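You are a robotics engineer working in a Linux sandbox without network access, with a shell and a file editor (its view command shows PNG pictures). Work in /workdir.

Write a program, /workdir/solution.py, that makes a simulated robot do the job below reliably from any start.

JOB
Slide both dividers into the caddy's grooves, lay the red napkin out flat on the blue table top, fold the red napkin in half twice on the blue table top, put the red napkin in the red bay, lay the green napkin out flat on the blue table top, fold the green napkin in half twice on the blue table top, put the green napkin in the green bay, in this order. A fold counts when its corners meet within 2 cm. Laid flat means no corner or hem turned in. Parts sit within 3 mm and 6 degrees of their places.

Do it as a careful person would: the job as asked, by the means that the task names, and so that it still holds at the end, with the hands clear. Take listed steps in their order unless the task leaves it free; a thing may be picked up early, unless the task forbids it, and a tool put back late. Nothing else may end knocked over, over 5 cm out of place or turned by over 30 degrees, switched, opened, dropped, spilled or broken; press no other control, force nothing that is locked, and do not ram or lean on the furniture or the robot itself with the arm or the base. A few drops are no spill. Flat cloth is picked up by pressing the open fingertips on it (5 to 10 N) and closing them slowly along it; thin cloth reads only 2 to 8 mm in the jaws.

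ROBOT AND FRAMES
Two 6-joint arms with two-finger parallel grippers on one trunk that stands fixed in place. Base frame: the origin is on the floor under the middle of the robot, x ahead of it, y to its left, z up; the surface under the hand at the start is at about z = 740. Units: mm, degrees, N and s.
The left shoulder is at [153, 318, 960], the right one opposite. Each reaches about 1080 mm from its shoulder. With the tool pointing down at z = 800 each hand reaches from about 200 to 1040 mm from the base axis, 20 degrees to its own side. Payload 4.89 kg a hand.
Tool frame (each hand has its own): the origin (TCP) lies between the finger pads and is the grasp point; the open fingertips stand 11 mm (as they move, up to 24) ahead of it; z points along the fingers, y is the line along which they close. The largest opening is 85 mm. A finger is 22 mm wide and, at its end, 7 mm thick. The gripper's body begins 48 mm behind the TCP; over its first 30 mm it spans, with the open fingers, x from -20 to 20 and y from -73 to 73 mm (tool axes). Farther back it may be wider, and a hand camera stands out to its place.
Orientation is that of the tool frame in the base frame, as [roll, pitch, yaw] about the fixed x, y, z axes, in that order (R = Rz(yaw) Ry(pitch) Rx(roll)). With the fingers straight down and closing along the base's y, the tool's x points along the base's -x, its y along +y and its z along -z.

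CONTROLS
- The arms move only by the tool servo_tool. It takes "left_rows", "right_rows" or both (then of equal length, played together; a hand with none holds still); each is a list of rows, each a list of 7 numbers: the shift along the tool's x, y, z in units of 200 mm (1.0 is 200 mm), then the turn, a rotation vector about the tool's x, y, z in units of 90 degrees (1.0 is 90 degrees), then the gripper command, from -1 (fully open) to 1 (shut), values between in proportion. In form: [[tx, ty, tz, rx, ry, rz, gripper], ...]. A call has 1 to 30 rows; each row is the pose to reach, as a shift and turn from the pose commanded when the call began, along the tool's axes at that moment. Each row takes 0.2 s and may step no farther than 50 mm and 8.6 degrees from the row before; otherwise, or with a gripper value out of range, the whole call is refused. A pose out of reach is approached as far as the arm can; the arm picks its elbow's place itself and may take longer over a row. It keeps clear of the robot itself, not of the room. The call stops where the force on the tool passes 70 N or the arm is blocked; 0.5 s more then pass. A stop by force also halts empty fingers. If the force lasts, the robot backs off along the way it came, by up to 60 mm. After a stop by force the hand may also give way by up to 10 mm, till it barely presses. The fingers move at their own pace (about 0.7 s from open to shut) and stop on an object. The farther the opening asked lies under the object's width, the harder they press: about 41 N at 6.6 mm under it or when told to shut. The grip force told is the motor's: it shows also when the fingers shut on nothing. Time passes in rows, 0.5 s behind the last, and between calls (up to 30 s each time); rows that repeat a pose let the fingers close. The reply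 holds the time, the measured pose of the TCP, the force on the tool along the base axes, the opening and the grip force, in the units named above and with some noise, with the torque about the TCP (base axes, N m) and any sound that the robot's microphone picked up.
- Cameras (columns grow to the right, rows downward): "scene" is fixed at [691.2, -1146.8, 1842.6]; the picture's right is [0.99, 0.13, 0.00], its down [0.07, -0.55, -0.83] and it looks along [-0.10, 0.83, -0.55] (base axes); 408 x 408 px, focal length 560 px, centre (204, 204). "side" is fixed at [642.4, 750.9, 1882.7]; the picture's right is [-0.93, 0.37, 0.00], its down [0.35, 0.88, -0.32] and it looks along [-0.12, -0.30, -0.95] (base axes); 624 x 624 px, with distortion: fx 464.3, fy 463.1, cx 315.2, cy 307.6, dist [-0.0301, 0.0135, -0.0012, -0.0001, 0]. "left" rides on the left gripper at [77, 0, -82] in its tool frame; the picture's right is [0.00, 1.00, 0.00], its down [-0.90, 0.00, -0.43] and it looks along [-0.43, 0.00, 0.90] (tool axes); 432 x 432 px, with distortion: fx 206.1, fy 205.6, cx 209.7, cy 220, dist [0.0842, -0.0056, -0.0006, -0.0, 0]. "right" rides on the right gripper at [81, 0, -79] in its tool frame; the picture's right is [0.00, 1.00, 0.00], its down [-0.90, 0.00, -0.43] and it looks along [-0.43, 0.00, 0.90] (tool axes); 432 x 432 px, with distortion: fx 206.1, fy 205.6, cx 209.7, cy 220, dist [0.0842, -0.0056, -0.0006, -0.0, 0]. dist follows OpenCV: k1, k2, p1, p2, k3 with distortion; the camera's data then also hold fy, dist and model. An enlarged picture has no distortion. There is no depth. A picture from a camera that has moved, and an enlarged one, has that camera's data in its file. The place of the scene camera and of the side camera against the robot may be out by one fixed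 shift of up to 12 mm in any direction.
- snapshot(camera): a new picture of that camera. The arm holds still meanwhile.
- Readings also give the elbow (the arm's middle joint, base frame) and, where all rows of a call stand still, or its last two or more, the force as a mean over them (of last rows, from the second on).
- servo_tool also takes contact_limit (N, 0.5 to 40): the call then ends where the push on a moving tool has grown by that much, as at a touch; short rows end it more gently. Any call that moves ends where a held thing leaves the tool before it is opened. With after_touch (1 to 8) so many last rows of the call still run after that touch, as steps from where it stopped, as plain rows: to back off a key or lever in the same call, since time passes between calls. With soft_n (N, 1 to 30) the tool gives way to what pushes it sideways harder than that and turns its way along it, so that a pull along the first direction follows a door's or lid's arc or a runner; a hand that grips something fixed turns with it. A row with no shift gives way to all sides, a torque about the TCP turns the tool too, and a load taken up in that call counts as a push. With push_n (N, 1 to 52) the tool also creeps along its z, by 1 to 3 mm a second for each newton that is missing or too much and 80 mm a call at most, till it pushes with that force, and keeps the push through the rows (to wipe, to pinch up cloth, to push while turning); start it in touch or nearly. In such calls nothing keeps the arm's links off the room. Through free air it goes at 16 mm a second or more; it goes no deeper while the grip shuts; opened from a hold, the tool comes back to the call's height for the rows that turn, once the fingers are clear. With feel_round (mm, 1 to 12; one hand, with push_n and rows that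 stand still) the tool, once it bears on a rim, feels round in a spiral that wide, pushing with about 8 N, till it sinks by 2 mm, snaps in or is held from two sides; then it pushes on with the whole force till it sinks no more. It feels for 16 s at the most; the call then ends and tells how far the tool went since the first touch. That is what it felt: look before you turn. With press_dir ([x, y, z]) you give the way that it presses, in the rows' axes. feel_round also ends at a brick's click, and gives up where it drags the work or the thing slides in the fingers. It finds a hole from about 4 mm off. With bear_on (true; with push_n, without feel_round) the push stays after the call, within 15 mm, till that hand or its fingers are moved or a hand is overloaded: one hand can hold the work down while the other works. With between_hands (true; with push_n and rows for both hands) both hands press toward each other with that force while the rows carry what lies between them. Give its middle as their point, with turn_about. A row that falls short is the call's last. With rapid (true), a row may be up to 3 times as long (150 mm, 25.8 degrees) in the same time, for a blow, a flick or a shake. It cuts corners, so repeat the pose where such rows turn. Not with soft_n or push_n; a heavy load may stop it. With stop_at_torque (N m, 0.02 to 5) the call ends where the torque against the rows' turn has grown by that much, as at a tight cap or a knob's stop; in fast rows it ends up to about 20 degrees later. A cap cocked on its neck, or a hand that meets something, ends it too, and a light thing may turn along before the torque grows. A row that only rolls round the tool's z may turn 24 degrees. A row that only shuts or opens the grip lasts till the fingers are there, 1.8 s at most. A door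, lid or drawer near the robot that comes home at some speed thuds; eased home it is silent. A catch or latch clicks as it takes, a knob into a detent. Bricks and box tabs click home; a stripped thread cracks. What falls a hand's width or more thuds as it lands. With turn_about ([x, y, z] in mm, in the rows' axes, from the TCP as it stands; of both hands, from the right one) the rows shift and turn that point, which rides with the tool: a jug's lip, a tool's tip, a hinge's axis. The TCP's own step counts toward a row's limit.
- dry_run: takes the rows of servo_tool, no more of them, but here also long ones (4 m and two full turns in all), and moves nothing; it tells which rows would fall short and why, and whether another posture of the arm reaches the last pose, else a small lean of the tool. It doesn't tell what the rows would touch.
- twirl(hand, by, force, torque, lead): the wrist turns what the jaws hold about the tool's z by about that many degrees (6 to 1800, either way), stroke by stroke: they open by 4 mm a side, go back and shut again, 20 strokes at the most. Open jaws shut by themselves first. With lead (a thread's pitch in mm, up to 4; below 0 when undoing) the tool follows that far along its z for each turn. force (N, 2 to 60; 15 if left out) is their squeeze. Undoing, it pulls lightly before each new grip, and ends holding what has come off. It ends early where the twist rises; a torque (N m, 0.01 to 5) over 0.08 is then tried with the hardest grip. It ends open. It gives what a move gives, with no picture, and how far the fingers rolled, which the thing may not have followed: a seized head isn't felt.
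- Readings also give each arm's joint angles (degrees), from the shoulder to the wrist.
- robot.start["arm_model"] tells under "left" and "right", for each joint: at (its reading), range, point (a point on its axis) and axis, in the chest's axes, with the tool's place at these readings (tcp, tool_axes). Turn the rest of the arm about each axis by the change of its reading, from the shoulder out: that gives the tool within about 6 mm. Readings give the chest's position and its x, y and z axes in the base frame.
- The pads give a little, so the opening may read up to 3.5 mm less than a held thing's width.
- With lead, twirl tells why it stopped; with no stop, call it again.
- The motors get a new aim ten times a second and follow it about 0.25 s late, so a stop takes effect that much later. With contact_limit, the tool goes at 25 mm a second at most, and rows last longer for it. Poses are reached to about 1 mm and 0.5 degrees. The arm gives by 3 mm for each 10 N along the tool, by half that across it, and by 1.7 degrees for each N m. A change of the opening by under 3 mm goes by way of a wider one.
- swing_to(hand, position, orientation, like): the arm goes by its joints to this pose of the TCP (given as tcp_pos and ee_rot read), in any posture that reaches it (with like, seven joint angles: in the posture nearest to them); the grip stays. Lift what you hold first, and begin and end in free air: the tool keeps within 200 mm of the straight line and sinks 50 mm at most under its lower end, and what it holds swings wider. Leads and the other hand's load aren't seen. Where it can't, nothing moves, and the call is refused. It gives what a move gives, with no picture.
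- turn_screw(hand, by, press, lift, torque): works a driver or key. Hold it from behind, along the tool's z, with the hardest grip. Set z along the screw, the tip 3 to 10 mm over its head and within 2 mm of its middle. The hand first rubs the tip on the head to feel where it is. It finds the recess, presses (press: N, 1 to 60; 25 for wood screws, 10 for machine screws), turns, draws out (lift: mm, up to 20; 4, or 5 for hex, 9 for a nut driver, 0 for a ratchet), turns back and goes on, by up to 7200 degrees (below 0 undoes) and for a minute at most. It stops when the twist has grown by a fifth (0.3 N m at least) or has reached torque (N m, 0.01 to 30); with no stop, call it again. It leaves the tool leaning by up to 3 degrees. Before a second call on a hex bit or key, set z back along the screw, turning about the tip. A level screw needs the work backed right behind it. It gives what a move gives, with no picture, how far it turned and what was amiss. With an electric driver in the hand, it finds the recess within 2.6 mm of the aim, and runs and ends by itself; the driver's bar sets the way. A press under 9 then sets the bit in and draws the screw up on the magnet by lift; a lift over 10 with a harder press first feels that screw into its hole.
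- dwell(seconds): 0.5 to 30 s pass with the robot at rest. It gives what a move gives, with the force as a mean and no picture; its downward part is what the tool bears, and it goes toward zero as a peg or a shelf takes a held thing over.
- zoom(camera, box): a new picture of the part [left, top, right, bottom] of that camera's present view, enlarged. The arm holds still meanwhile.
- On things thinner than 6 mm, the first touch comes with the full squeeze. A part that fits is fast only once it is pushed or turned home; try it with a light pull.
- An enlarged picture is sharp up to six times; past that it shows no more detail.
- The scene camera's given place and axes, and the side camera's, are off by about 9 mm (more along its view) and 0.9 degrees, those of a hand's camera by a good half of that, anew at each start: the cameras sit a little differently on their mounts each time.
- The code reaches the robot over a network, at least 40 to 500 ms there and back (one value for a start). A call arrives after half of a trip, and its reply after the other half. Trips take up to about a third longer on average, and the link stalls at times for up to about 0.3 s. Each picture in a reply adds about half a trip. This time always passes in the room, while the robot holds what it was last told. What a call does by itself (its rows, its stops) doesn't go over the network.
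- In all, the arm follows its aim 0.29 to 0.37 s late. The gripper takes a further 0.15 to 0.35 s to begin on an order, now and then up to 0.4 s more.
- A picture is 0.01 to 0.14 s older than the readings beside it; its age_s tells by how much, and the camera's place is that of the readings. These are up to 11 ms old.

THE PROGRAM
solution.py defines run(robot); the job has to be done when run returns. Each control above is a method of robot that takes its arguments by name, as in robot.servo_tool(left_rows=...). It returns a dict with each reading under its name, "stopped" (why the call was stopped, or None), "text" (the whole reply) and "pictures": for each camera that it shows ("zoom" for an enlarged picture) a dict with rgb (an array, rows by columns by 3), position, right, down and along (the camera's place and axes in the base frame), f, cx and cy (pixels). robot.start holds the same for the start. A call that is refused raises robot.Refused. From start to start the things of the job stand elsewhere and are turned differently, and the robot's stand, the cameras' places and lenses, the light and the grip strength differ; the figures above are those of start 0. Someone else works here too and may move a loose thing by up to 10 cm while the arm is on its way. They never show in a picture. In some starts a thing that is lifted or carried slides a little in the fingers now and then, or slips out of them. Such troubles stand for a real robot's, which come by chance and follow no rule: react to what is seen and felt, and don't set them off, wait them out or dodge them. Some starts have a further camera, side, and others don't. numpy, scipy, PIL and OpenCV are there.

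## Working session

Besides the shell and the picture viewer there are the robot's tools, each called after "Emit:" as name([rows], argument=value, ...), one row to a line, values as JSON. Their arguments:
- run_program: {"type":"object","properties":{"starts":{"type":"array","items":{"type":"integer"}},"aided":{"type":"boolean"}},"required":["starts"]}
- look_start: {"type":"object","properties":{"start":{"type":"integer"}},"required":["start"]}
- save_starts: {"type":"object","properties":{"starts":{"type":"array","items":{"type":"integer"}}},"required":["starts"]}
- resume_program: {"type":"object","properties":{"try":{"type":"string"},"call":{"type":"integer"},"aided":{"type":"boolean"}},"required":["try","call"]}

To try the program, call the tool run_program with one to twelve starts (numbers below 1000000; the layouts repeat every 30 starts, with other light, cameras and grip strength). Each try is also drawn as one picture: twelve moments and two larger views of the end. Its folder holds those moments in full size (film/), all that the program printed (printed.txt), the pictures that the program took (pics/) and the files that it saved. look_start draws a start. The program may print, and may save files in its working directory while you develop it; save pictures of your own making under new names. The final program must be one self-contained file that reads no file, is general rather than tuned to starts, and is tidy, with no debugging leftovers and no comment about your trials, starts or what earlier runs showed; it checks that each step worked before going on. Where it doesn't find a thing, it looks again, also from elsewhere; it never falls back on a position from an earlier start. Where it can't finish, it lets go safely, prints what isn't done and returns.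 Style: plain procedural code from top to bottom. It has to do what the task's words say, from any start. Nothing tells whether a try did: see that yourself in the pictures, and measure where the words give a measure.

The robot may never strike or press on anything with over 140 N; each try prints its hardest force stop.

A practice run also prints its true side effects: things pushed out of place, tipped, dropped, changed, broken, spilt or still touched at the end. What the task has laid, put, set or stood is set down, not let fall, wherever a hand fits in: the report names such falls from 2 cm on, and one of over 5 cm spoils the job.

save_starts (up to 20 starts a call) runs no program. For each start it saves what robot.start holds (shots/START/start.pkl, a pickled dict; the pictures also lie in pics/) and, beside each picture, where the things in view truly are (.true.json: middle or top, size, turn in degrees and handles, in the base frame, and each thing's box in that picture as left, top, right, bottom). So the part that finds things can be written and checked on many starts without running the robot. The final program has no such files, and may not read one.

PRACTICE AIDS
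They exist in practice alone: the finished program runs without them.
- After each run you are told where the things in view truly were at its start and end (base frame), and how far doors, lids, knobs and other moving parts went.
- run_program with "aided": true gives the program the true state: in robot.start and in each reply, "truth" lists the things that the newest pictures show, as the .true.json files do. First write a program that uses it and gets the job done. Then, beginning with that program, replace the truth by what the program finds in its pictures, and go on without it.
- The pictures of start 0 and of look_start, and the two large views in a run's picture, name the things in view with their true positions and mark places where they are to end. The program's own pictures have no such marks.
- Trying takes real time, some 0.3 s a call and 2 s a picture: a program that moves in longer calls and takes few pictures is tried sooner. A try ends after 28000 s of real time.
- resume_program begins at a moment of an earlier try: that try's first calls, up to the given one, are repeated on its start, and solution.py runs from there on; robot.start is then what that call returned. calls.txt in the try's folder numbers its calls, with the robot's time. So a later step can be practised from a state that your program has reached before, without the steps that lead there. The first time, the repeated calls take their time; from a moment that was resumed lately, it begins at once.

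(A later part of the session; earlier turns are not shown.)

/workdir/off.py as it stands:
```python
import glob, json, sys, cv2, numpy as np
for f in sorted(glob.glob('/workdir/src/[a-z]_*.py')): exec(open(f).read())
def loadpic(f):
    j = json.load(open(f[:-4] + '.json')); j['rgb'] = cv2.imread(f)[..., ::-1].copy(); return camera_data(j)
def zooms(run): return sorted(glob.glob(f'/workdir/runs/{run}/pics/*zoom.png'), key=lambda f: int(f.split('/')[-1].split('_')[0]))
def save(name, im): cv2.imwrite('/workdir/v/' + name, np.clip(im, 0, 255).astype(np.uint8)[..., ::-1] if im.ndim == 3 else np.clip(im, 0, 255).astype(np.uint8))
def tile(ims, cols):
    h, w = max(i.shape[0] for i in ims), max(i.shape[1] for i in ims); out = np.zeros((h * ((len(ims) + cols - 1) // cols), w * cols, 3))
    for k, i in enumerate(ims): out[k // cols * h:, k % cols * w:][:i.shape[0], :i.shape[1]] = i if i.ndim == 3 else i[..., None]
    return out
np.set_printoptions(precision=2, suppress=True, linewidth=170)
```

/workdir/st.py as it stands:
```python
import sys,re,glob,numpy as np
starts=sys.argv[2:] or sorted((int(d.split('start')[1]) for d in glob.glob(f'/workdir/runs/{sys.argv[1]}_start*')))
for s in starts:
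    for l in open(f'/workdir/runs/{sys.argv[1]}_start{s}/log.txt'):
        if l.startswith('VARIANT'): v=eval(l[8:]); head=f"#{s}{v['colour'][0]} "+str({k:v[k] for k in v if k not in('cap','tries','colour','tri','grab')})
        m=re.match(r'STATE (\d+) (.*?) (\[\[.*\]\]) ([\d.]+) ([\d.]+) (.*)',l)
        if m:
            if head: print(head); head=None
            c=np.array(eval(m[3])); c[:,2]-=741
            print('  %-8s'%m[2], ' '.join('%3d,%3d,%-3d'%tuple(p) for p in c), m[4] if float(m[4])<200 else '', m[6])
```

Emit:
run_program(starts=[36,37,38,39,40,41,42,43,44,45,46,47], aided=true)

```text
start 36: the program ran to its end; ended at 780 s after 338 calls; force stops 0; side effects: none; picture: runs/049_start36/film.png
truly, at the start (base frame, mm): divider middle [605.0, 295.0, 766.0], turned -92.0 degrees; divider middle [694.0, 288.0, 766.0], turned -66.0 degrees; red napkin middle [475.0, 701.0, 759.0], its own corners [[462.0, 781.0, 741.0], [390.0, 681.0, 764.0], [434.0, 593.0, 741.0], [567.0, 773.0, 741.0]], 31% lying open; blue table top top [608.0, 380.0, 740.0], turned -90.0 degrees; red bay top [463.0, 45.0, 746.0], turned -90.0 degrees; green napkin middle [695.0, 690.0, 757.0], its own corners [[692.0, 796.0, 759.0], [682.0, 703.0, 741.0], [690.0, 562.0, 741.0], [730.0, 737.0, 741.0]], 25% lying open; green bay top [715.0, 45.0, 746.0], turned -90.0 degrees; table caddy middle [589.0, 45.0, 762.0], turned -90.0 degrees
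truly, at the end (base frame, mm): divider middle [568.0, 44.0, 772.0], turned -90.0 degrees; divider middle [612.0, 43.0, 772.0], turned -90.0 degrees; red napkin middle [465.0, 37.0, 773.0], its own corners [[410.0, 31.0, 747.0], [407.0, 39.0, 761.0], [562.0, 79.0, 752.0], [449.0, 8.0, 775.0]], 16% lying open; blue table top top [608.0, 380.0, 740.0], turned -90.0 degrees; red bay top [464.0, 44.0, 746.0], turned -90.0 degrees; green napkin middle [456.0, 322.0, 762.0], its own corners [[488.0, 269.0, 741.0], [405.0, 342.0, 741.0], [296.0, 373.0, 734.0], [496.0, 341.0, 745.0]], 22% lying open; green bay top [716.0, 44.0, 746.0], turned -90.0 degrees
truly, parts that move: light switch rocker turns from -7 (shut) to 7 (open) degrees: 7 at the start, 7 to 7 on the way, 7 at the end

start 37: the program ran to its end; ended at 938 s after 389 calls; force stops 0; side effects: none; picture: runs/049_start37/film.png
truly, at the start (base frame, mm): divider middle [596.0, 352.0, 766.0], turned -74.0 degrees; divider middle [679.0, 350.0, 766.0], turned -108.0 degrees; red napkin middle [475.0, 701.0, 759.0], its own corners [[462.0, 781.0, 741.0], [390.0, 681.0, 764.0], [434.0, 593.0, 741.0], [567.0, 773.0, 741.0]], 31% lying open; blue table top top [608.0, 380.0, 740.0], turned -90.0 degrees; red bay top [463.0, 45.0, 746.0], turned -90.0 degrees; green napkin middle [695.0, 690.0, 757.0], its own corners [[692.0, 796.0, 759.0], [682.0, 703.0, 741.0], [690.0, 562.0, 741.0], [730.0, 737.0, 741.0]], 25% lying open; green bay top [715.0, 45.0, 746.0], turned -90.0 degrees; table caddy middle [589.0, 45.0, 762.0], turned -90.0 degrees
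truly, at the end (base frame, mm): divider middle [566.0, 45.0, 772.0], turned -90.0 degrees; divider middle [611.0, 44.0, 772.0], turned -90.0 degrees; red napkin middle [475.0, 40.0, 771.0], its own corners [[380.0, 37.0, 747.0], [484.0, 62.0, 754.0], [499.0, 74.0, 746.0], [390.0, 54.0, 747.0]], 17% lying open; blue table top top [608.0, 380.0, 740.0], turned -90.0 degrees; red bay top [463.0, 45.0, 746.0], turned -90.0 degrees; green napkin middle [623.0, 409.0, 749.0], its own corners [[636.0, 399.0, 741.0], [530.0, 248.0, 749.0], [498.0, 532.0, 741.0], [712.0, 496.0, 764.0]], 55% lying open; green bay top [715.0, 45.0, 746.0], turned -90.0 degrees
truly, parts that move: light switch rocker turns from -7 (shut) to 7 (open) degrees: 7 at the start, 7 to 7 on the way, 7 at the end

start 38: the program ran to its end; ended at 951 s after 371 calls; force stops 0; side effects: none; picture: runs/049_start38/film.png
truly, at the start (base frame, mm): divider middle [588.0, 304.0, 766.0], turned -89.0 degrees; divider middle [694.0, 321.0, 766.0], turned -110.0 degrees; red napkin middle [475.0, 701.0, 759.0], its own corners [[462.0, 781.0, 741.0], [390.0, 681.0, 764.0], [434.0, 593.0, 741.0], [567.0, 773.0, 741.0]], 31% lying open; blue table top top [608.0, 380.0, 740.0], turned -90.0 degrees; red bay top [463.0, 45.0, 746.0], turned -90.0 degrees; green napkin middle [695.0, 690.0, 757.0], its own corners [[692.0, 796.0, 759.0], [682.0, 703.0, 741.0], [690.0, 562.0, 741.0], [730.0, 737.0, 741.0]], 25% lying open; green bay top [715.0, 45.0, 746.0], turned -90.0 degrees; table caddy middle [589.0, 45.0, 762.0], turned -90.0 degrees
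truly, at the end (base frame, mm): divider middle [567.0, 45.0, 772.0], turned -90.0 degrees; divider middle [611.0, 45.0, 772.0], turned -90.0 degrees; red napkin middle [475.0, 47.0, 766.0], its own corners [[401.0, 82.0, 756.0], [535.0, 29.0, 751.0], [439.0, 84.0, 747.0], [422.0, 72.0, 756.0]], 23% lying open; blue table top top [608.0, 380.0, 740.0], turned -90.0 degrees; red bay top [463.0, 45.0, 746.0], turned -90.0 degrees; green napkin middle [601.0, 416.0, 749.0], its own corners [[573.0, 405.0, 741.0], [494.0, 258.0, 746.0], [649.0, 427.0, 741.0], [697.0, 518.0, 753.0]], 53% lying open; green bay top [715.0, 45.0, 746.0], turned -90.0 degrees
truly, parts that move: light switch rocker turns from -7 (shut) to 7 (open) degrees: 7 at the start, 7 to 7 on the way, 7 at the end

start 39: the program ran to its end; ended at 939 s after 388 calls; force stops 0; side effects: none; picture: runs/049_start39/film.png
truly, at the start (base frame, mm): divider middle [600.0, 283.0, 766.0], turned -87.0 degrees; divider middle [685.0, 369.0, 766.0], turned -78.0 degrees; red napkin middle [475.0, 701.0, 759.0], its own corners [[462.0, 781.0, 741.0], [390.0, 681.0, 764.0], [434.0, 593.0, 741.0], [567.0, 773.0, 741.0]], 31% lying open; blue table top top [608.0, 380.0, 740.0], turned -90.0 degrees; red bay top [463.0, 45.0, 746.0], turned -90.0 degrees; green napkin middle [695.0, 690.0, 757.0], its own corners [[692.0, 796.0, 759.0], [682.0, 703.0, 741.0], [690.0, 562.0, 741.0], [730.0, 737.0, 741.0]], 25% lying open; green bay top [715.0, 45.0, 746.0], turned -90.0 degrees; table caddy middle [589.0, 45.0, 762.0], turned -90.0 degrees
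truly, at the end (base frame, mm): divider middle [566.0, 46.0, 772.0], turned -90.0 degrees; divider middle [611.0, 46.0, 772.0], turned -90.0 degrees; red napkin middle [454.0, 39.0, 770.0], its own corners [[367.0, 63.0, 747.0], [381.0, 52.0, 746.0], [523.0, 42.0, 747.0], [386.0, 82.0, 747.0]], 17% lying open; blue table top top [608.0, 380.0, 740.0], turned -90.0 degrees; red bay top [463.0, 46.0, 746.0], turned -90.0 degrees; green napkin middle [575.0, 409.0, 748.0], its own corners [[692.0, 508.0, 741.0], [576.0, 380.0, 741.0], [480.0, 297.0, 741.0], [513.0, 432.0, 741.0]], 37% lying open; green bay top [715.0, 46.0, 746.0], turned -90.0 degrees

start 40: the program ran to its end; ended at 689 s after 343 calls; force stops 0; side effects: none; picture: runs/049_start40/film.png
truly, at the start (base frame, mm): divider middle [619.0, 331.0, 766.0], turned -93.0 degrees; divider middle [549.0, 410.0, 766.0], turned -113.0 degrees; red napkin middle [475.0, 701.0, 759.0], its own corners [[462.0, 781.0, 741.0], [390.0, 681.0, 764.0], [434.0, 593.0, 741.0], [567.0, 773.0, 741.0]], 31% lying open; blue table top top [608.0, 380.0, 740.0], turned -90.0 degrees; red bay top [463.0, 45.0, 746.0], turned -90.0 degrees; green napkin middle [695.0, 690.0, 757.0], its own corners [[692.0, 796.0, 759.0], [682.0, 703.0, 741.0], [690.0, 562.0, 741.0], [730.0, 737.0, 741.0]], 25% lying open; green bay top [715.0, 45.0, 746.0], turned -90.0 degrees; table caddy middle [589.0, 45.0, 762.0], turned -90.0 degrees
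truly, at the end (base frame, mm): divider middle [611.0, 45.0, 772.0], turned -90.0 degrees; divider middle [567.0, 44.0, 772.0], turned -90.0 degrees; red napkin middle [448.0, 40.0, 768.0], its own corners [[387.0, 92.0, 747.0], [396.0, 67.0, 748.0], [439.0, 84.0, 747.0], [383.0, 95.0, 758.0]], 16% lying open; blue table top top [608.0, 380.0, 740.0], turned -90.0 degrees; red bay top [463.0, 44.0, 746.0], turned -90.0 degrees; green napkin middle [610.0, 399.0, 748.0], its own corners [[463.0, 308.0, 741.0], [573.0, 318.0, 740.0], [653.0, 552.0, 741.0], [588.0, 411.0, 746.0]], 37% lying open; green bay top [715.0, 45.0, 746.0], turned -90.0 degrees; table caddy middle [589.0, 45.0, 762.0], turned -90.0 degrees
truly, parts that move: light switch rocker turns from -7 (shut) to 7 (open) degrees: 7 at the start, 7 to 7 on the way, 7 at the end

start 41: the program ran to its end; ended at 631 s after 307 calls; force stops 0; side effects: none; picture: runs/049_start41/film.png
truly, at the start (base frame, mm): divider middle [574.0, 327.0, 766.0], turned -83.0 degrees; divider middle [662.0, 330.0, 766.0], turned -112.0 degrees; red napkin middle [475.0, 701.0, 759.0], its own corners [[462.0, 781.0, 741.0], [390.0, 681.0, 764.0], [434.0, 593.0, 741.0], [567.0, 773.0, 741.0]], 31% lying open; blue table top top [608.0, 380.0, 740.0], turned -90.0 degrees; red bay top [463.0, 45.0, 746.0], turned -90.0 degrees; green napkin middle [695.0, 690.0, 757.0], its own corners [[692.0, 796.0, 759.0], [682.0, 703.0, 741.0], [690.0, 562.0, 741.0], [730.0, 737.0, 741.0]], 25% lying open; green bay top [715.0, 45.0, 746.0], turned -90.0 degrees; table caddy middle [589.0, 45.0, 762.0], turned -90.0 degrees
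truly, at the end (base frame, mm): divider middle [567.0, 44.0, 772.0], turned -90.0 degrees; divider middle [611.0, 45.0, 772.0], turned -90.0 degrees; red napkin middle [475.0, 52.0, 771.0], its own corners [[416.0, 73.0, 750.0], [449.0, -3.0, 750.0], [476.0, 69.0, 748.0], [545.0, 71.0, 747.0]], 19% lying open; blue table top top [608.0, 380.0, 740.0], turned -90.0 degrees; red bay top [462.0, 45.0, 746.0], turned -90.0 degrees; green napkin middle [450.0, 296.0, 756.0], its own corners [[464.0, 443.0, 741.0], [411.0, 290.0, 740.0], [410.0, 231.0, 759.0], [482.0, 360.0, 741.0]], 26% lying open; green bay top [714.0, 45.0, 746.0], turned -90.0 degrees; table caddy middle [588.0, 45.0, 762.0], turned -90.0 degrees

start 42: the program ran to its end; ended at 789 s after 384 calls; force stops 4, the hardest at 74 N; side effects: none; picture: runs/049_start42/film.png
truly, at the start (base frame, mm): divider middle [574.0, 332.0, 766.0], turned -111.0 degrees; divider middle [642.0, 319.0, 766.0], turned -88.0 degrees; red napkin middle [474.0, 701.0, 759.0], its own corners [[462.0, 781.0, 741.0], [390.0, 682.0, 764.0], [434.0, 594.0, 741.0], [567.0, 773.0, 741.0]], 31% lying open; blue table top top [608.0, 380.0, 740.0], turned -90.0 degrees; red bay top [463.0, 45.0, 746.0], turned -90.0 degrees; green napkin middle [695.0, 691.0, 757.0], its own corners [[692.0, 796.0, 759.0], [681.0, 703.0, 741.0], [689.0, 562.0, 741.0], [729.0, 737.0, 741.0]], 25% lying open; green bay top [715.0, 45.0, 746.0], turned -90.0 degrees; table caddy middle [589.0, 45.0, 762.0], turned -90.0 degrees
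truly, at the end (base frame, mm): divider middle [581.0, 51.0, 772.0], turned -92.0 degrees; divider middle [625.0, 49.0, 772.0], turned -92.0 degrees; red napkin middle [465.0, 55.0, 771.0], its own corners [[512.0, 19.0, 747.0], [472.0, 72.0, 746.0], [404.0, 109.0, 748.0], [416.0, 24.0, 759.0]], 18% lying open; blue table top top [608.0, 380.0, 740.0], turned -90.0 degrees; red bay top [477.0, 56.0, 746.0], turned -93.0 degrees; green napkin middle [504.0, 259.0, 762.0], its own corners [[423.0, 260.0, 742.0], [481.0, 250.0, 741.0], [502.0, 305.0, 782.0], [550.0, 245.0, 740.0]], 18% lying open; green bay top [729.0, 45.0, 746.0], turned -93.0 degrees

start 43: the program ran to its end; ended at 792 s after 343 calls; force stops 0; side effects: none; picture: runs/049_start43/film.png
truly, at the start (base frame, mm): divider middle [564.0, 339.0, 766.0], turned -84.0 degrees; divider middle [627.0, 301.0, 766.0], turned -79.0 degrees; red napkin middle [475.0, 701.0, 759.0], its own corners [[462.0, 781.0, 741.0], [390.0, 681.0, 764.0], [434.0, 593.0, 741.0], [567.0, 773.0, 741.0]], 31% lying open; blue table top top [608.0, 380.0, 740.0], turned -90.0 degrees; red bay top [463.0, 45.0, 746.0], turned -90.0 degrees; green napkin middle [695.0, 690.0, 757.0], its own corners [[692.0, 796.0, 759.0], [682.0, 703.0, 741.0], [690.0, 562.0, 741.0], [730.0, 737.0, 741.0]], 25% lying open; green bay top [715.0, 45.0, 746.0], turned -90.0 degrees; table caddy middle [589.0, 45.0, 762.0], turned -90.0 degrees
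truly, at the end (base frame, mm): divider middle [569.0, 43.0, 772.0], turned -90.0 degrees; divider middle [613.0, 43.0, 772.0], turned -90.0 degrees; red napkin middle [461.0, 47.0, 770.0], its own corners [[498.0, 27.0, 747.0], [509.0, 56.0, 755.0], [438.0, 68.0, 748.0], [447.0, 57.0, 747.0]], 18% lying open; blue table top top [608.0, 380.0, 740.0], turned -90.0 degrees; red bay top [464.0, 44.0, 746.0], turned -90.0 degrees; green napkin middle [575.0, 417.0, 747.0], its own corners [[723.0, 483.0, 741.0], [601.0, 435.0, 758.0], [392.0, 370.0, 747.0], [573.0, 313.0, 741.0]], 44% lying open; green bay top [716.0, 44.0, 746.0], turned -90.0 degrees

start 44: the program ran to its end; ended at 1001 s after 428 calls; force stops 0; side effects: none; picture: runs/049_start44/film.png
truly, at the start (base frame, mm): divider middle [595.0, 321.0, 766.0], turned -98.0 degrees; divider middle [680.0, 403.0, 766.0], turned -63.0 degrees; red napkin middle [474.0, 701.0, 759.0], its own corners [[462.0, 781.0, 741.0], [390.0, 682.0, 764.0], [434.0, 594.0, 741.0], [567.0, 773.0, 741.0]], 31% lying open; blue table top top [608.0, 380.0, 740.0], turned -90.0 degrees; red bay top [463.0, 45.0, 746.0], turned -90.0 degrees; green napkin middle [695.0, 691.0, 757.0], its own corners [[692.0, 796.0, 759.0], [681.0, 703.0, 741.0], [689.0, 562.0, 741.0], [729.0, 737.0, 741.0]], 25% lying open; green bay top [715.0, 45.0, 746.0], turned -90.0 degrees; table caddy middle [589.0, 45.0, 762.0], turned -90.0 degrees
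truly, at the end (base frame, mm): divider middle [567.0, 44.0, 772.0], turned -90.0 degrees; divider middle [611.0, 43.0, 772.0], turned -90.0 degrees; red napkin middle [511.0, 86.0, 772.0], its own corners [[583.0, 118.0, 804.0], [557.0, 190.0, 781.0], [606.0, 164.0, 789.0], [423.0, 100.0, 747.0]], 28% lying open; blue table top top [608.0, 380.0, 740.0], turned -90.0 degrees; red bay top [463.0, 44.0, 746.0], turned -90.0 degrees; green napkin middle [558.0, 328.0, 742.0], its own corners [[394.0, 454.0, 741.0], [433.0, 169.0, 741.0], [698.0, 195.0, 741.0], [691.0, 486.0, 748.0]], 91% lying open; green bay top [715.0, 44.0, 746.0], turned -90.0 degrees; table caddy middle [589.0, 44.0, 762.0], turned -90.0 degrees
cap

start 45: the program ran to its end; ended at 812 s after 360 calls; force stops 5, the hardest at 77 N; side effects: none; picture: runs/049_start45/film.png
truly, at the start (base frame, mm): divider middle [561.0, 316.0, 766.0], turned -89.0 degrees; divider middle [643.0, 269.0, 766.0], turned -89.0 degrees; red napkin middle [475.0, 701.0, 759.0], its own corners [[462.0, 781.0, 741.0], [390.0, 681.0, 764.0], [434.0, 593.0, 741.0], [567.0, 773.0, 741.0]], 31% lying open; blue table top top [608.0, 380.0, 740.0], turned -90.0 degrees; red bay top [463.0, 45.0, 746.0], turned -90.0 degrees; green napkin middle [695.0, 690.0, 757.0], its own corners [[692.0, 796.0, 759.0], [682.0, 703.0, 741.0], [690.0, 562.0, 741.0], [730.0, 737.0, 741.0]], 25% lying open; green bay top [715.0, 45.0, 746.0], turned -90.0 degrees; table caddy middle [589.0, 45.0, 762.0], turned -90.0 degrees
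truly, at the end (base frame, mm): divider middle [569.0, 49.0, 772.0], turned -88.0 degrees; divider middle [613.0, 50.0, 772.0], turned -88.0 degrees; red napkin middle [462.0, 47.0, 751.0], its own corners [[398.0, 126.0, 747.0], [414.0, 114.0, 755.0], [414.0, 114.0, 754.0], [421.0, 117.0, 775.0]], 25% lying open; blue table top top [608.0, 380.0, 740.0], turned -90.0 degrees; red bay top [466.0, 44.0, 746.0], turned -88.0 degrees; green napkin middle [603.0, 431.0, 750.0], its own corners [[597.0, 440.0, 742.0], [472.0, 313.0, 741.0], [651.0, 405.0, 740.0], [699.0, 512.0, 757.0]], 43% lying open; green bay top [718.0, 55.0, 746.0], turned -88.0 degrees
truly, parts that move: light switch rocker turns from -7 (shut) to 7 (open) degrees: 7 at the start, 7 to 7 on the way, 7 at the end

start 46: the program ran to its end; ended at 783 s after 340 calls; force stops 0; side effects: none; picture: runs/049_start46/film.png
truly, at the start (base frame, mm): divider middle [599.0, 335.0, 766.0], turned -80.0 degrees; divider middle [687.0, 301.0, 766.0], turned -100.0 degrees; red napkin middle [474.0, 701.0, 759.0], its own corners [[462.0, 781.0, 741.0], [390.0, 682.0, 764.0], [434.0, 594.0, 741.0], [567.0, 773.0, 741.0]], 31% lying open; blue table top top [608.0, 380.0, 740.0], turned -90.0 degrees; red bay top [463.0, 45.0, 746.0], turned -90.0 degrees; green napkin middle [695.0, 691.0, 757.0], its own corners [[692.0, 796.0, 759.0], [681.0, 703.0, 741.0], [689.0, 562.0, 741.0], [729.0, 737.0, 741.0]], 25% lying open; green bay top [715.0, 45.0, 746.0], turned -90.0 degrees; table caddy middle [589.0, 45.0, 762.0], turned -90.0 degrees; light switch rocker middle [885.0, -200.0, 1143.0], turned to 7.0 degrees (shut -7.0, open 7.0)
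truly, at the end (base frame, mm): divider middle [567.0, 43.0, 772.0], turned -90.0 degrees; divider middle [611.0, 43.0, 772.0], turned -90.0 degrees; red napkin middle [452.0, 48.0, 768.0], its own corners [[378.0, 86.0, 747.0], [391.0, 71.0, 747.0], [408.0, 79.0, 747.0], [403.0, 109.0, 759.0]], 17% lying open; blue table top top [608.0, 380.0, 740.0], turned -90.0 degrees; red bay top [463.0, 43.0, 746.0], turned -90.0 degrees; green napkin middle [586.0, 408.0, 750.0], its own corners [[725.0, 498.0, 741.0], [556.0, 397.0, 741.0], [408.0, 327.0, 741.0], [589.0, 387.0, 741.0]], 40% lying open; green bay top [715.0, 44.0, 746.0], turned -90.0 degrees
truly, parts that move: light switch rocker turns from -7 (shut) to 7 (open) degrees: 7 at the start, 7 to 7 on the way, 7 at the end

start 47: the program ran to its end; ended at 969 s after 411 calls; force stops 0; side effects: none; picture: runs/049_start47/film.png
truly, at the start (base frame, mm): divider middle [601.0, 302.0, 766.0], turned -90.0 degrees; divider middle [686.0, 345.0, 766.0], turned -95.0 degrees; red napkin middle [475.0, 701.0, 759.0], its own corners [[462.0, 781.0, 741.0], [390.0, 681.0, 764.0], [434.0, 593.0, 741.0], [567.0, 773.0, 741.0]], 31% lying open; blue table top top [608.0, 380.0, 740.0], turned -90.0 degrees; red bay top [463.0, 45.0, 746.0], turned -90.0 degrees; green napkin middle [695.0, 690.0, 757.0], its own corners [[692.0, 796.0, 759.0], [682.0, 703.0, 741.0], [690.0, 562.0, 741.0], [730.0, 737.0, 741.0]], 25% lying open; green bay top [715.0, 45.0, 746.0], turned -90.0 degrees; table caddy middle [589.0, 45.0, 762.0], turned -90.0 degrees; light switch rocker middle [884.0, -200.0, 1143.0], turned to 7.0 degrees (shut -7.0, open 7.0)
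truly, at the end (base frame, mm): divider middle [566.0, 44.0, 772.0], turned -90.0 degrees; divider middle [610.0, 46.0, 772.0], turned -90.0 degrees; red napkin middle [464.0, 51.0, 771.0], its own corners [[393.0, 5.0, 748.0], [384.0, 72.0, 763.0], [496.0, 106.0, 746.0], [481.0, 9.0, 747.0]], 21% lying open; blue table top top [608.0, 380.0, 740.0], turned -90.0 degrees; red bay top [462.0, 45.0, 746.0], turned -90.0 degrees; green napkin middle [586.0, 425.0, 748.0], its own corners [[380.0, 382.0, 755.0], [646.0, 371.0, 741.0], [698.0, 514.0, 750.0], [602.0, 356.0, 743.0]], 40% lying open; green bay top [714.0, 45.0, 746.0], turned -90.0 degrees
truly, parts that move: light switch rocker turns from -7 (shut) to 7 (open) degrees: 7 at the start, 7 to 7 on the way, 7 at the end
```

```bash
cd /workdir && python3 brief.py 049; python3 views.py 049 laid 8 210 240
```

```text
#36r 01_heap@145:.33 g62/22 p2.1 02_kite:.2 L318 [0. 0.] g32/32 p6.7 03_kite:.23 L327 [79. 66.] g62/22 p2.9 04_kite:.2 L333 [0. 0.] g32/32 p1.8 05_kite:.2 L304 [0. 0.] PUT 
     06_heap@360:.44 g32/32 p4.2 07_kite:.16 L303 [54. 63.] g62/22 p1.7 08_kite:.14 L282 [45. 30.] g32/32 p1.5 09_kite:.28 L367 [48. 57.] g32/32 p1.8 10_kite:.23 L335 [0. 0.] PUT PUT p5.7 
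#36g 11_heap@595:.26 g45/18 p0.1 p1.6 12_kite:.26 L373 [ 49. 108.] g22/62 p0.0 p0.0 PUT 
     13_heap@695:.47 g32/32 p4.2 p1.8 14_kite:.14 L330 [119.  37.] g62/22 p1.3 STOP:slip PUT
#37r 01_heap@212:.33 g62/22 p2.1 02_kite:.31 L344 [108. 149.] p1.7 03_tria:.57 p1.9 04_laid:1.01 c1 c12 07_side:.23 h0.0 I c10 09_side:.23 h1.8 U1.6 c6 c10 12_side:.23 h6.5 S c1 c3 15_flat:1.01 p5.3/2.1 16_stri@466:.52 <16,27> STOP:slip w[3.4, 3.5] 17_pack:.27 <<33>> STOP:slip PUT p2.5 
#37g 18_heap@579:.26 g32/32 p1.3 19_kite:.39 L362 [110. 106.] g62/22 p2.0 20_kite:.43 L369 [140. 138.] p2.6 21_tria:.59 PUT 
     22_heap@734:.46 g32/32 p2.0 23_kite:.27 L320 [69. 43.] g62/22 p1.9 24_kite:.36 L330 [0. 0.] g32/32 p2.2 25_kite:.38 L353 [87. 52.] g62/22 p2.0 26_kite:.36 L329 [0. 0.] PUT
#38r 01_heap@178:.33 g62/22 p1.9 02_kite:.29 L348 [ 95. 134.] p2.1 03_tria:.5 p2.1 04_laid:.98 c3 c2 c6 c1 09_flat:.98 p1.9/1.9 10_stri@367:.56 <19,28> w[2.2, 2.8] 11_pack:.29 <<46>> STOP:slip PUT p2.0 
#38g 12_heap@493:.26 g62/22 p6.8 13_kite:.12 L291 [0. 0.] g32/32 p1.6 14_kite:.27 L339 [ 58. 132.] g62/22 p2.4 15_kite:.37 L352 [126.  99.] p1.8 16_tria:.46 p3.7 17_laid:.49 PUT 
     18_heap@739:.49 g62/22 p2.1 19_kite:.32 L321 [0. 0.] g32/32 p1.9 20_kite:.31 L333 [0. 0.] g32/32 p2.1 21_kite:.27 L305 [0. 0.] g32/32 p1.4 22_kite:.32 L346 [111.  99.] PUT
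#39r 01_heap@165:.33 g62/22 p2.0 02_kite:.23 L328 [ 51. 114.] p1.8 03_tria:.47 p1.9 04_laid:1.02 c3 c2 c3 c8 09_side:.23 h3.0 I c6 11_flat:1.02 p4.7/2.7 12_stri@382:.53 <13,16> STOP:slip w[3.1, 3.5] 13_pack:.28 <<30>> STOP:slip PUT p5.2 
#39g 14_heap@494:.26 g45/18 p0.0 p4.5 15_kite:.26 L336 [0. 0.] g32/32 p8.3 16_kite:.27 L281 [0. 0.] g32/32 p4.1 17_kite:.13 L262 [0. 0.] g32/32 p8.8 18_kite:.24 L328 [ 89. 102.] PUT 
     19_heap@725:.43 g62/22 p0.0 p1.7 20_kite:.26 L328 [0. 0.] g32/32 p1.2 21_kite:.3 L377 [101.  75.] g62/22 p2.0 22_kite:.29 L349 [39. 75.] g32/32 p1.9 23_kite:.28 L346 [0. 0.] PUT
#40r 01_heap@137:.33 g62/22 p2.0 02_kite:.33 L349 [114. 119.] p1.7 03_tria:.54 p1.3 04_laid:.98 c1 c18 07_side:.27 h3.2 I c5 c1 c25 11_side:.27 h5.0 S c12 13_side:.29 h7.8 S c10 15_side:.35 h7.5 p1.8/1.9 16_laid:1.03 c0 c1 c5 c10 21_side:.28 h3.5 I c8 23_side:.28 h6.2 S c3 25_flat:1.01 p1.6/1.7 26_stri@462:.53 <7,11> STOP:slip w[2.9, 2.2] 27_pack:.27 <<25>> STOP:slip PUT p6.3 
#40g 28_heap@566:.26 g52/18 p0.3 p0.1 PUT 
     29_heap@606:.28 g62/22 p4.3 30_kite:.2 L292 [ 99. 122.] g62/22 p0.0 p0.0 PUT
#41r 01_heap@149:.33 g62/22 p1.8 02_kite:.26 L342 [ 84. 135.] p3.1 03_tria:.52 p2.4 04_laid:1.02 c2 c16 07_side:.26 h1.2 I c10 09_side:.25 h0.5 U1.5 c4 c5 c1 13_flat:1.03 p3.4/2.3 14_stri@372:.53 <4,8> STOP:slip w[3.7, 2.7] 15_pack:.27 <<11>> 16_edge:.21 s1.1 PUT p3.6 
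#41g 17_heap@512:.26 g62/22 p5.2 18_kite:.26 L305 [187.  93.] g62/22 p0.1 p1.3 STOP:slip PUT 
     19_heap@604:.25 g32/32 p0.0 p0.1 PUT
#42r 01_heap@199:.33 g62/22 p2.0 02_kite:.29 L346 [105. 108.] p1.9 03_tria:.53 p2.1 04_laid:1.01 c4 c24 07_side:.27 h1.2 I c8 09_side:.3 h6.8 S c20 11_side:.35 h1.5 STOP:force U43.6 STOP:slip STOP:slip c3 c6 c12 15_side:.24 h3.2 STOP:force I c11 17_side:.28 h3.8 S c12 19_side:.28 h3.5 STOP:force PUT 
     20_heap@444:1.02 g62/22 STOP:force p0.0 PUT PUT p1.4 
#42g 21_heap@528:.27 g45/18 p1.8 22_kite:.22 L321 [0. 0.] g32/32 p0.7 p5.7 23_kite:.31 L383 [34. 87.] g22/62 p0.2 p1.6 24_kite:.15 L357 [0. 0.] g32/32 p2.6 25_kite:.18 L341 [42. 36.] PUT 
     26_heap@761:.35 g62/22 p1.9 STOP:slip PUT
#43r 01_heap@149:.33 g62/22 p2.1 02_kite:.33 L342 [ 84. 140.] p1.6 03_tria:.39 p2.1 04_laid:.98 c1 c6 cNone p1.7/2.0 08_laid:.89 c4 c6 p2.2/1.5 11_laid:.93 c1 c4 p0.3/1.6 p1.7 PUT 
     14_heap@460:.96 g32/32 p1.4 STOP:slip PUT PUT p3.9 
#43g 15_heap@518:.26 g52/18 p0.1 p0.0 PUT 
     16_heap@560:.29 g62/22 p1.4 17_kite:.28 L294 [165. 102.] g62/22 p1.5 18_kite:.4 L346 [0. 0.] g32/32 p0.9 p2.4 19_kite:.39 L346 [108. 105.] g62/22 p0.0 p1.5 20_kite:.36 L333 [0. 0.] PUT
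#44r 01_heap@270:.33 g62/22 p2.1 02_kite:.33 L348 [105. 117.] p2.0 03_tria:.53 p2.9 04_laid:.93 c1 c0 p0.0/2.0 p2.1 07_laid:.98 c1 c2 c2 c3 12_flat:.98 p1.9/1.2 13_stri@536:.57 <25,30> STOP:slip w[10.6, 2.8] STOP:reach leftthe arm would meet the oth w[9.5, 2.8] w[9.1, 2.8] STOP:reach leftthe arm would meet the oth w[9.4, 2.8] w[9.3, 2.8] 14_pack:.3 <<54>> 15_edge:.21 s8.1 16_bay:None <<200>> 
#44g 17_heap@698:.26 g62/22 p4.9 18_kite:.25 L300 [194.  75.] g62/22 p0.6 p1.6 19_kite:.27 L353 [ 54. 212.] p1.9 20_tria:.54 p2.1 21_laid:.96 c2 c2 p0.3/2.1 p1.5 24_laid:.92 c2 c3 p1.8/1.7
#45r 01_heap@140:.33 g62/22 p2.0 02_kite:.29 L349 [ 93. 128.] p0.5 p2.5 03_tria:.39 p1.6 04_laid:.97 c1 c10 07_side:.26 h4.0 S c15 09_side:.32 h1.2 I c1 c2 c15 13_side:.23 h4.8 STOP:force S c7 15_side:.24 h3.8 STOP:force STOP:force STOP:force STOP:force STOP:slip S c0 17_flat:.99 p2.1/1.9 18_stri@403:.52 <3,28> STOP:slip w[2.7, 2.8] 19_pack:.3 <<32>> 20_edge:.23 s2.5 21_bay:None <<37>> 
#45g 22_heap@510:.26 g45/18 p0.1 p1.5 23_kite:.24 L316 [0. 0.] g32/32 p0.0 p0.0 PUT 
     24_heap@602:.43 g62/22 p2.0 25_kite:.27 L314 [0. 0.] g32/32 p2.4 26_kite:.29 L340 [110.  87.] g62/22 p1.4 27_kite:.3 L341 [0. 0.] g32/32 p2.0 28_kite:.27 L328 [0. 0.] PUT
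#46r 01_heap@175:.33 g62/22 p2.2 02_kite:.3 L333 [ 99. 105.] p1.5 03_tria:.56 p2.7 04_laid:1.0 c2 c13 07_side:.23 h1.2 I c6 c0 c4 11_flat:1.03 p2.0/2.8 12_stri@379:.53 <3,19> STOP:slip w[3.3, 2.5] 13_pack:.27 <<19>> STOP:slip PUT p3.5 
#46g 14_heap@488:.26 g52/18 p0.2 p0.0 PUT 
     15_heap@530:.28 g62/22 p3.2 16_kite:.21 L302 [70. 72.] g62/22 p0.1 p3.6 17_kite:.24 L327 [0. 0.] g32/32 p1.7 18_kite:.26 L343 [ 51. 168.] g62/22 p0.0 p1.7 19_kite:.26 L343 [0. 0.] PUT
#47r 01_heap@165:.33 g62/22 p2.2 02_kite:.32 L350 [134. 126.] p1.8 03_tria:.56 p1.9 04_laid:1.04 c1 c3 c7 08_side:.27 h4.2 S c8 10_side:.31 h4.2 S c9 12_side:.37 h3.5 p1.4/2.0 13_laid:1.0 c11 15_side:.27 h4.8 S c11 17_side:.33 h4.2 S c12 19_side:.39 h4.2 S cNone c4 PUT 
     22_heap@464:1.03 g62/22 p1.7 23_kite:.24 L316 [0. 0.] g32/32 p2.4 24_kite:.24 L331 [128.  36.] g62/22 p0.0 p4.0 PUT PUT p8.9 
#47g 25_heap@644:.26 g62/22 p6.9 26_kite:.12 L291 [ 33. 106.] STOP:slip g22/62 p6.9 STOP:slip PUT 
     27_heap@747:.28 g22/62 p4.4 28_kite:.33 L313 [0. 0.] g32/32 p3.6 29_kite:.21 L347 [0. 0.] g32/32 p2.1 30_kite:.25 L337 [0. 0.] g32/32 p5.6 31_kite:.27 L365 [0. 0.] PUT
```

View /workdir/v/a.png

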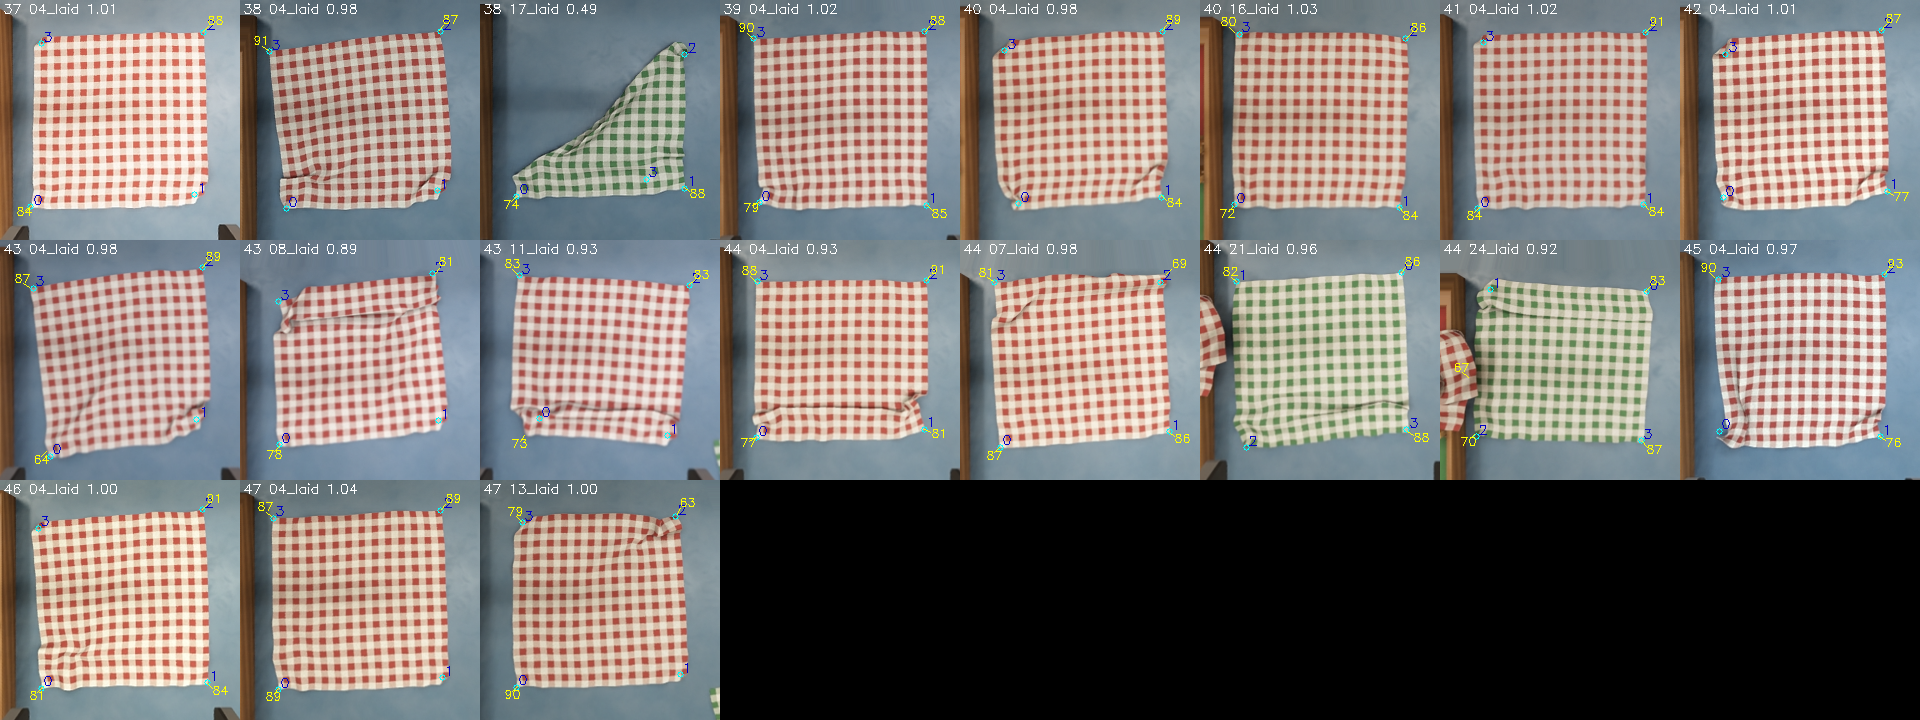

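```bash
cd /workdir && python3 st.py 049 41 45 46 39 | grep -v 'hang 1'; grep -n -B3 -A3 'force on' runs/049_start42/log.txt | cut -c1-260 | head -50; grep -B2 -A3 'left the tool' runs/049_start46/log.txt | cut -c1-300
```

```text
#41r {'twice': 0, 'end lean': 0, 'w2': (84, 24), 'clamp lean': 55, 'bite': 26, 'iron': 2}
  strip    386,193,0   386,494,0   386,498,0   388,198,7    []
  gathered 387,224,0   385,463,0   385,467,0   389,230,7    []
  shut     386,225,0   385,463,0   385,467,0   388,230,7    [3.7, 2.7]
  hang     386,346,23  388,352,26  385,352,27  387,338,31  15.0 [3.7, 2.7]
  laid     386,365,2   388,365,1   387,366,0   390,363,9   10.0 [3.7, 2.7]
  packet   386,365,3   388,365,1   387,366,0   391,363,10  11.0 []
  shoved   300,603,-23 301,601,-24 301,602,-25 294,601,-8  18.0 []
  clamped  299,603,-23 301,601,-24 302,602,-26 299,589,3   32.0 [1.1]
#45r {'twice': 0, 'end lean': 0, 'w2': (84, 24), 'clamp lean': 55, 'bite': 40, 'iron': 0}
  strip    386,189,0   386,492,0   387,495,0   395,209,18   []
  gathered 390,212,0   389,468,0   390,470,0   396,235,17   []
  shut     383,209,0   394,462,0   394,463,0   386,236,15   [2.7, 2.8]
  hang     382,361,9   396,356,30  391,357,35  380,329,41  45.0 [2.7, 2.8]
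  laid     376,378,0   402,366,0   402,368,0   405,374,17  34.0 [2.7, 2.8]
  packet   376,378,0   402,367,0   403,369,0   404,374,16  32.0 []
  shoved   298,611,-34 307,603,-10 307,604,-11 298,609,8   42.0 []
  clamped  319,607,-12 308,602,5   310,601,3   294,611,18  39.0 [2.5]
  hang     440,490,232 434,476,247 435,477,244 433,474,268 40.0 [2.5]
  in       431,112,6   423,102,20  424,103,16  421,100,41  38.0 [2.5]
  bay      398,126,6   414,114,14  414,114,13  421,117,34  37.0 []
#46r {'twice': 0, 'end lean': 0, 'w2': (84, 24), 'clamp lean': 65, 'bite': 26, 'iron': 0}
  strip    385,193,0   386,494,0   386,497,0   396,205,11   []
  gathered 387,223,0   386,465,0   386,467,0   396,236,11   []
  shut     384,228,1   386,465,0   386,467,0   391,244,11   [3.3, 2.5]
  hang     387,347,24  388,352,26  383,353,30  393,335,43  25.0 [3.3, 2.5]
  laid     389,368,4   389,366,3   389,368,2   404,359,14  21.0 [3.3, 2.9]
  packet   390,368,4   389,366,3   390,368,2   403,359,13  19.0 []
#39r {'twice': 0, 'end lean': 0, 'w2': (84, 24), 'clamp lean': 55, 'bite': 40, 'iron': 2}
  strip    389,188,0   383,492,5   394,503,0   386,201,4    []
  gathered 389,219,0   380,461,4   390,474,0   386,232,4    []
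  shut     382,229,0   391,463,0   398,466,0   379,246,5    [3.1, 3.5]
  hang     384,338,22  406,345,24  408,345,30  380,321,46  42.0 [3.1, 3.5]
  laid     385,359,0   387,338,0   395,341,0   402,364,3   30.0 [4.9, 3.5]
  packet   386,363,0   388,342,0   396,344,0   403,368,3   30.0 []
91-343 [493] VIEW 11_side 0.35 [([576.0, 162.0], 137, 0.85), ([377.0, 350.0], -45, 0.73)]
92-       ([[670, 176, 754], [664, 465, 741], [375, 458, 741], [412, 182, 749]], 0.98, 754.0)
93-343 [493] note h1.5
94:   STOP 351.6 stopped in row 1 (left hand): the force on the tool passed its limit at 74 N (the readings are from after the stop); the commanded pose is now the measured one | stops so far: 1, the hardest at 74 N
95-357 [531] uncurl 43.6
96-   STOP 357.8 stopped in row 3 (left hand): the held thing left the tool; the commanded pose is now the measured one | stops so far: 1, the hardest at 74 N
97-   STOP 358.8 stopped in row 2 (left hand): the held thing left the tool; the commanded pose is now the measured one | stops so far: 1, the hardest at 74 N
--
107-384 [563] VIEW 15_side 0.24 [([681.0, 360.0], -135, 0.82), ([530.0, 158.0], 45, 0.72)]
108-       ([[670, 177, 754], [664, 465, 741], [375, 458, 741], [423, 189, 751]], 0.95, 754.0)
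109-384 [563] note h3.2
110:   STOP 387.3 stopped in row 14 (left hand): the force on the tool passed its limit at 70 N (the readings are from after the stop); the commanded pose is now the measured one | stops so far: 2, the hardest at 74 N
111-387 [567] note I
112-392 [573] VIEW 16_corner 0.28 [([681.0, 360.0], -135, 0.82), ([530.0, 158.0], 45, 0.77)]
113-       ([[675, 176, 754], [664, 465, 741], [375, 458, 741], [423, 189, 751]], 0.96, 754.0)
--
122-414 [607] VIEW 19_side 0.28 [([681.0, 360.0], -133, 0.75), ([530.0, 158.0], 45, 0.61)]
123-       ([[674, 177, 754], [664, 465, 741], [375, 457, 741], [424, 190, 751]], 0.96, 754.0)
124-414 [607] note h3.5
125:   STOP 424.9 stopped in row 5 (right hand): the force on the tool passed its limit at 70 N (the readings are from after the stop); the commanded pose is now the measured one | stops so far: 3, the hardest at 74 N
126-425 [615] put down [] []
127-444 [632] VIEW 20_heap 1.02 [([376.0, 458.0], -40, 0.89), ([666.0, 465.0], -127, 0.79), ([689.0, 177.0], 139, 0.62)]
128-       ([[674, 177, 754], [664, 465, 741], [375, 457, 741], [424, 190, 751]], 0.96, 754.0)
129-444 [632] note g62/22
130:   STOP 453.7 stopped in row 5 (left hand): the force on the tool passed its limit at 70 N (the readings are from after the stop); the commanded pose is now the measured one | stops so far: 4, the hardest at 74 N
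131-454 [648] shut {'left': (3.8, 1.2, 15.0, 0.0)}
132-       ([[674, 179, 755], [663, 465, 741], [370, 454, 741], [424, 190, 751]], 0.95, 755.0)
133-460 [666] again {'left': (0.0, 25.2)}
68 [70] divider [599.2 335.7 -79.9] False
      truth [([599.0, 335.0, 766.0], -80.0, 0), ([687.0, 301.0, 766.0], -100.0, 0)]
   STOP 76.2 stopped in row 3 (left hand): the held thing left the tool; the commanded pose is now the measured one | 
86 [88] caddy [589.1  45.4 746.   -0.1]
92 [95] divider [600.7 335.6 -80. ] False
      truth [([601.0, 334.0, 766.0], -80.0, 0), ([687.0, 301.0, 766.0], -100.0, 0)]
--
       ([[387, 223, 741], [386, 465, 741], [386, 467, 741], [396, 236, 752]], 0.41, 770.0)
STATE 396 gathered [[387, 223, 741], [386, 465, 741], [386, 467, 741], [396, 236, 752]] 244.0 770.0 []
   STOP 397.9 stopped in row 1 (right hand): the held thing left the tool; the commanded pose is now the measured one | 
403 [681] note w[3.3, 2.5]
STATE 403 shut [[384, 228, 742], [386, 465, 741], [386, 467, 741], [391, 244, 752]] 239.0 774.0 [3.3, 2.5]
406 [699] carried {'left': ([395.0, 347.0, 891.0], 3.3), 'right': ([522.0, 345.0, 891.0], 2.5)}
--
STATE 430 packet [[390, 368, 745], [389, 366, 744], [390, 368, 743], [403, 359, 754]] 19.0 754.0 []
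430 [795] box (array([463.6, 292.8]), -0.5965652465820312, array([155.8, 156.1])) 1.0
   STOP 441.9 stopped in row 4 (left hand): the held thing left the tool; the commanded pose is now the measured one | 
442 [840] put down [] []
468 [914] shut {'left': (0.1, 9.4, 3.5, 7.8)}
       ([[298, 603, 737], [298, 601, 734], [296, 603, 732], [319, 585, 756]], 0.2, 771.0)
```

```bash
cd /workdir && ls runs/049_start41/*.png runs/049_start45/*.png | head -40; python3 - <<'E'
from PIL import Image
import glob
fs=[f for s in (41,45) for f in sorted(glob.glob(f'/workdir/runs/049_start{s}/snap*')) if '_l.png' in f]
W=5; c=Image.new('RGB',(W*390,390*((len(fs)+W-1)//W)))
for i,f in enumerate(fs): c.paste(Image.open(f).resize((390,390)),(i%W*390,i//W*390))
c.save('/workdir/v/b.png')
E
python3 views.py 049 kite 12 200 160
```

```text
runs/049_start41/film.png
runs/049_start41/snap01_ridge_l.png
runs/049_start41/snap02_ridge_r.png
runs/049_start41/snap03_shut_l.png
runs/049_start41/snap04_shut_r.png
runs/049_start41/snap05_beside_l.png
runs/049_start41/snap06_about_l.png
runs/049_start41/snap07_clamped_l.png
runs/049_start45/film.png
runs/049_start45/snap01_ridge_l.png
runs/049_start45/snap02_ridge_r.png
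runs/049_start45/snap03_shut_l.png
runs/049_start45/snap04_shut_r.png
runs/049_start45/snap05_beside_l.png
runs/049_start45/snap06_about_l.png
runs/049_start45/snap07_clamped_l.png
```

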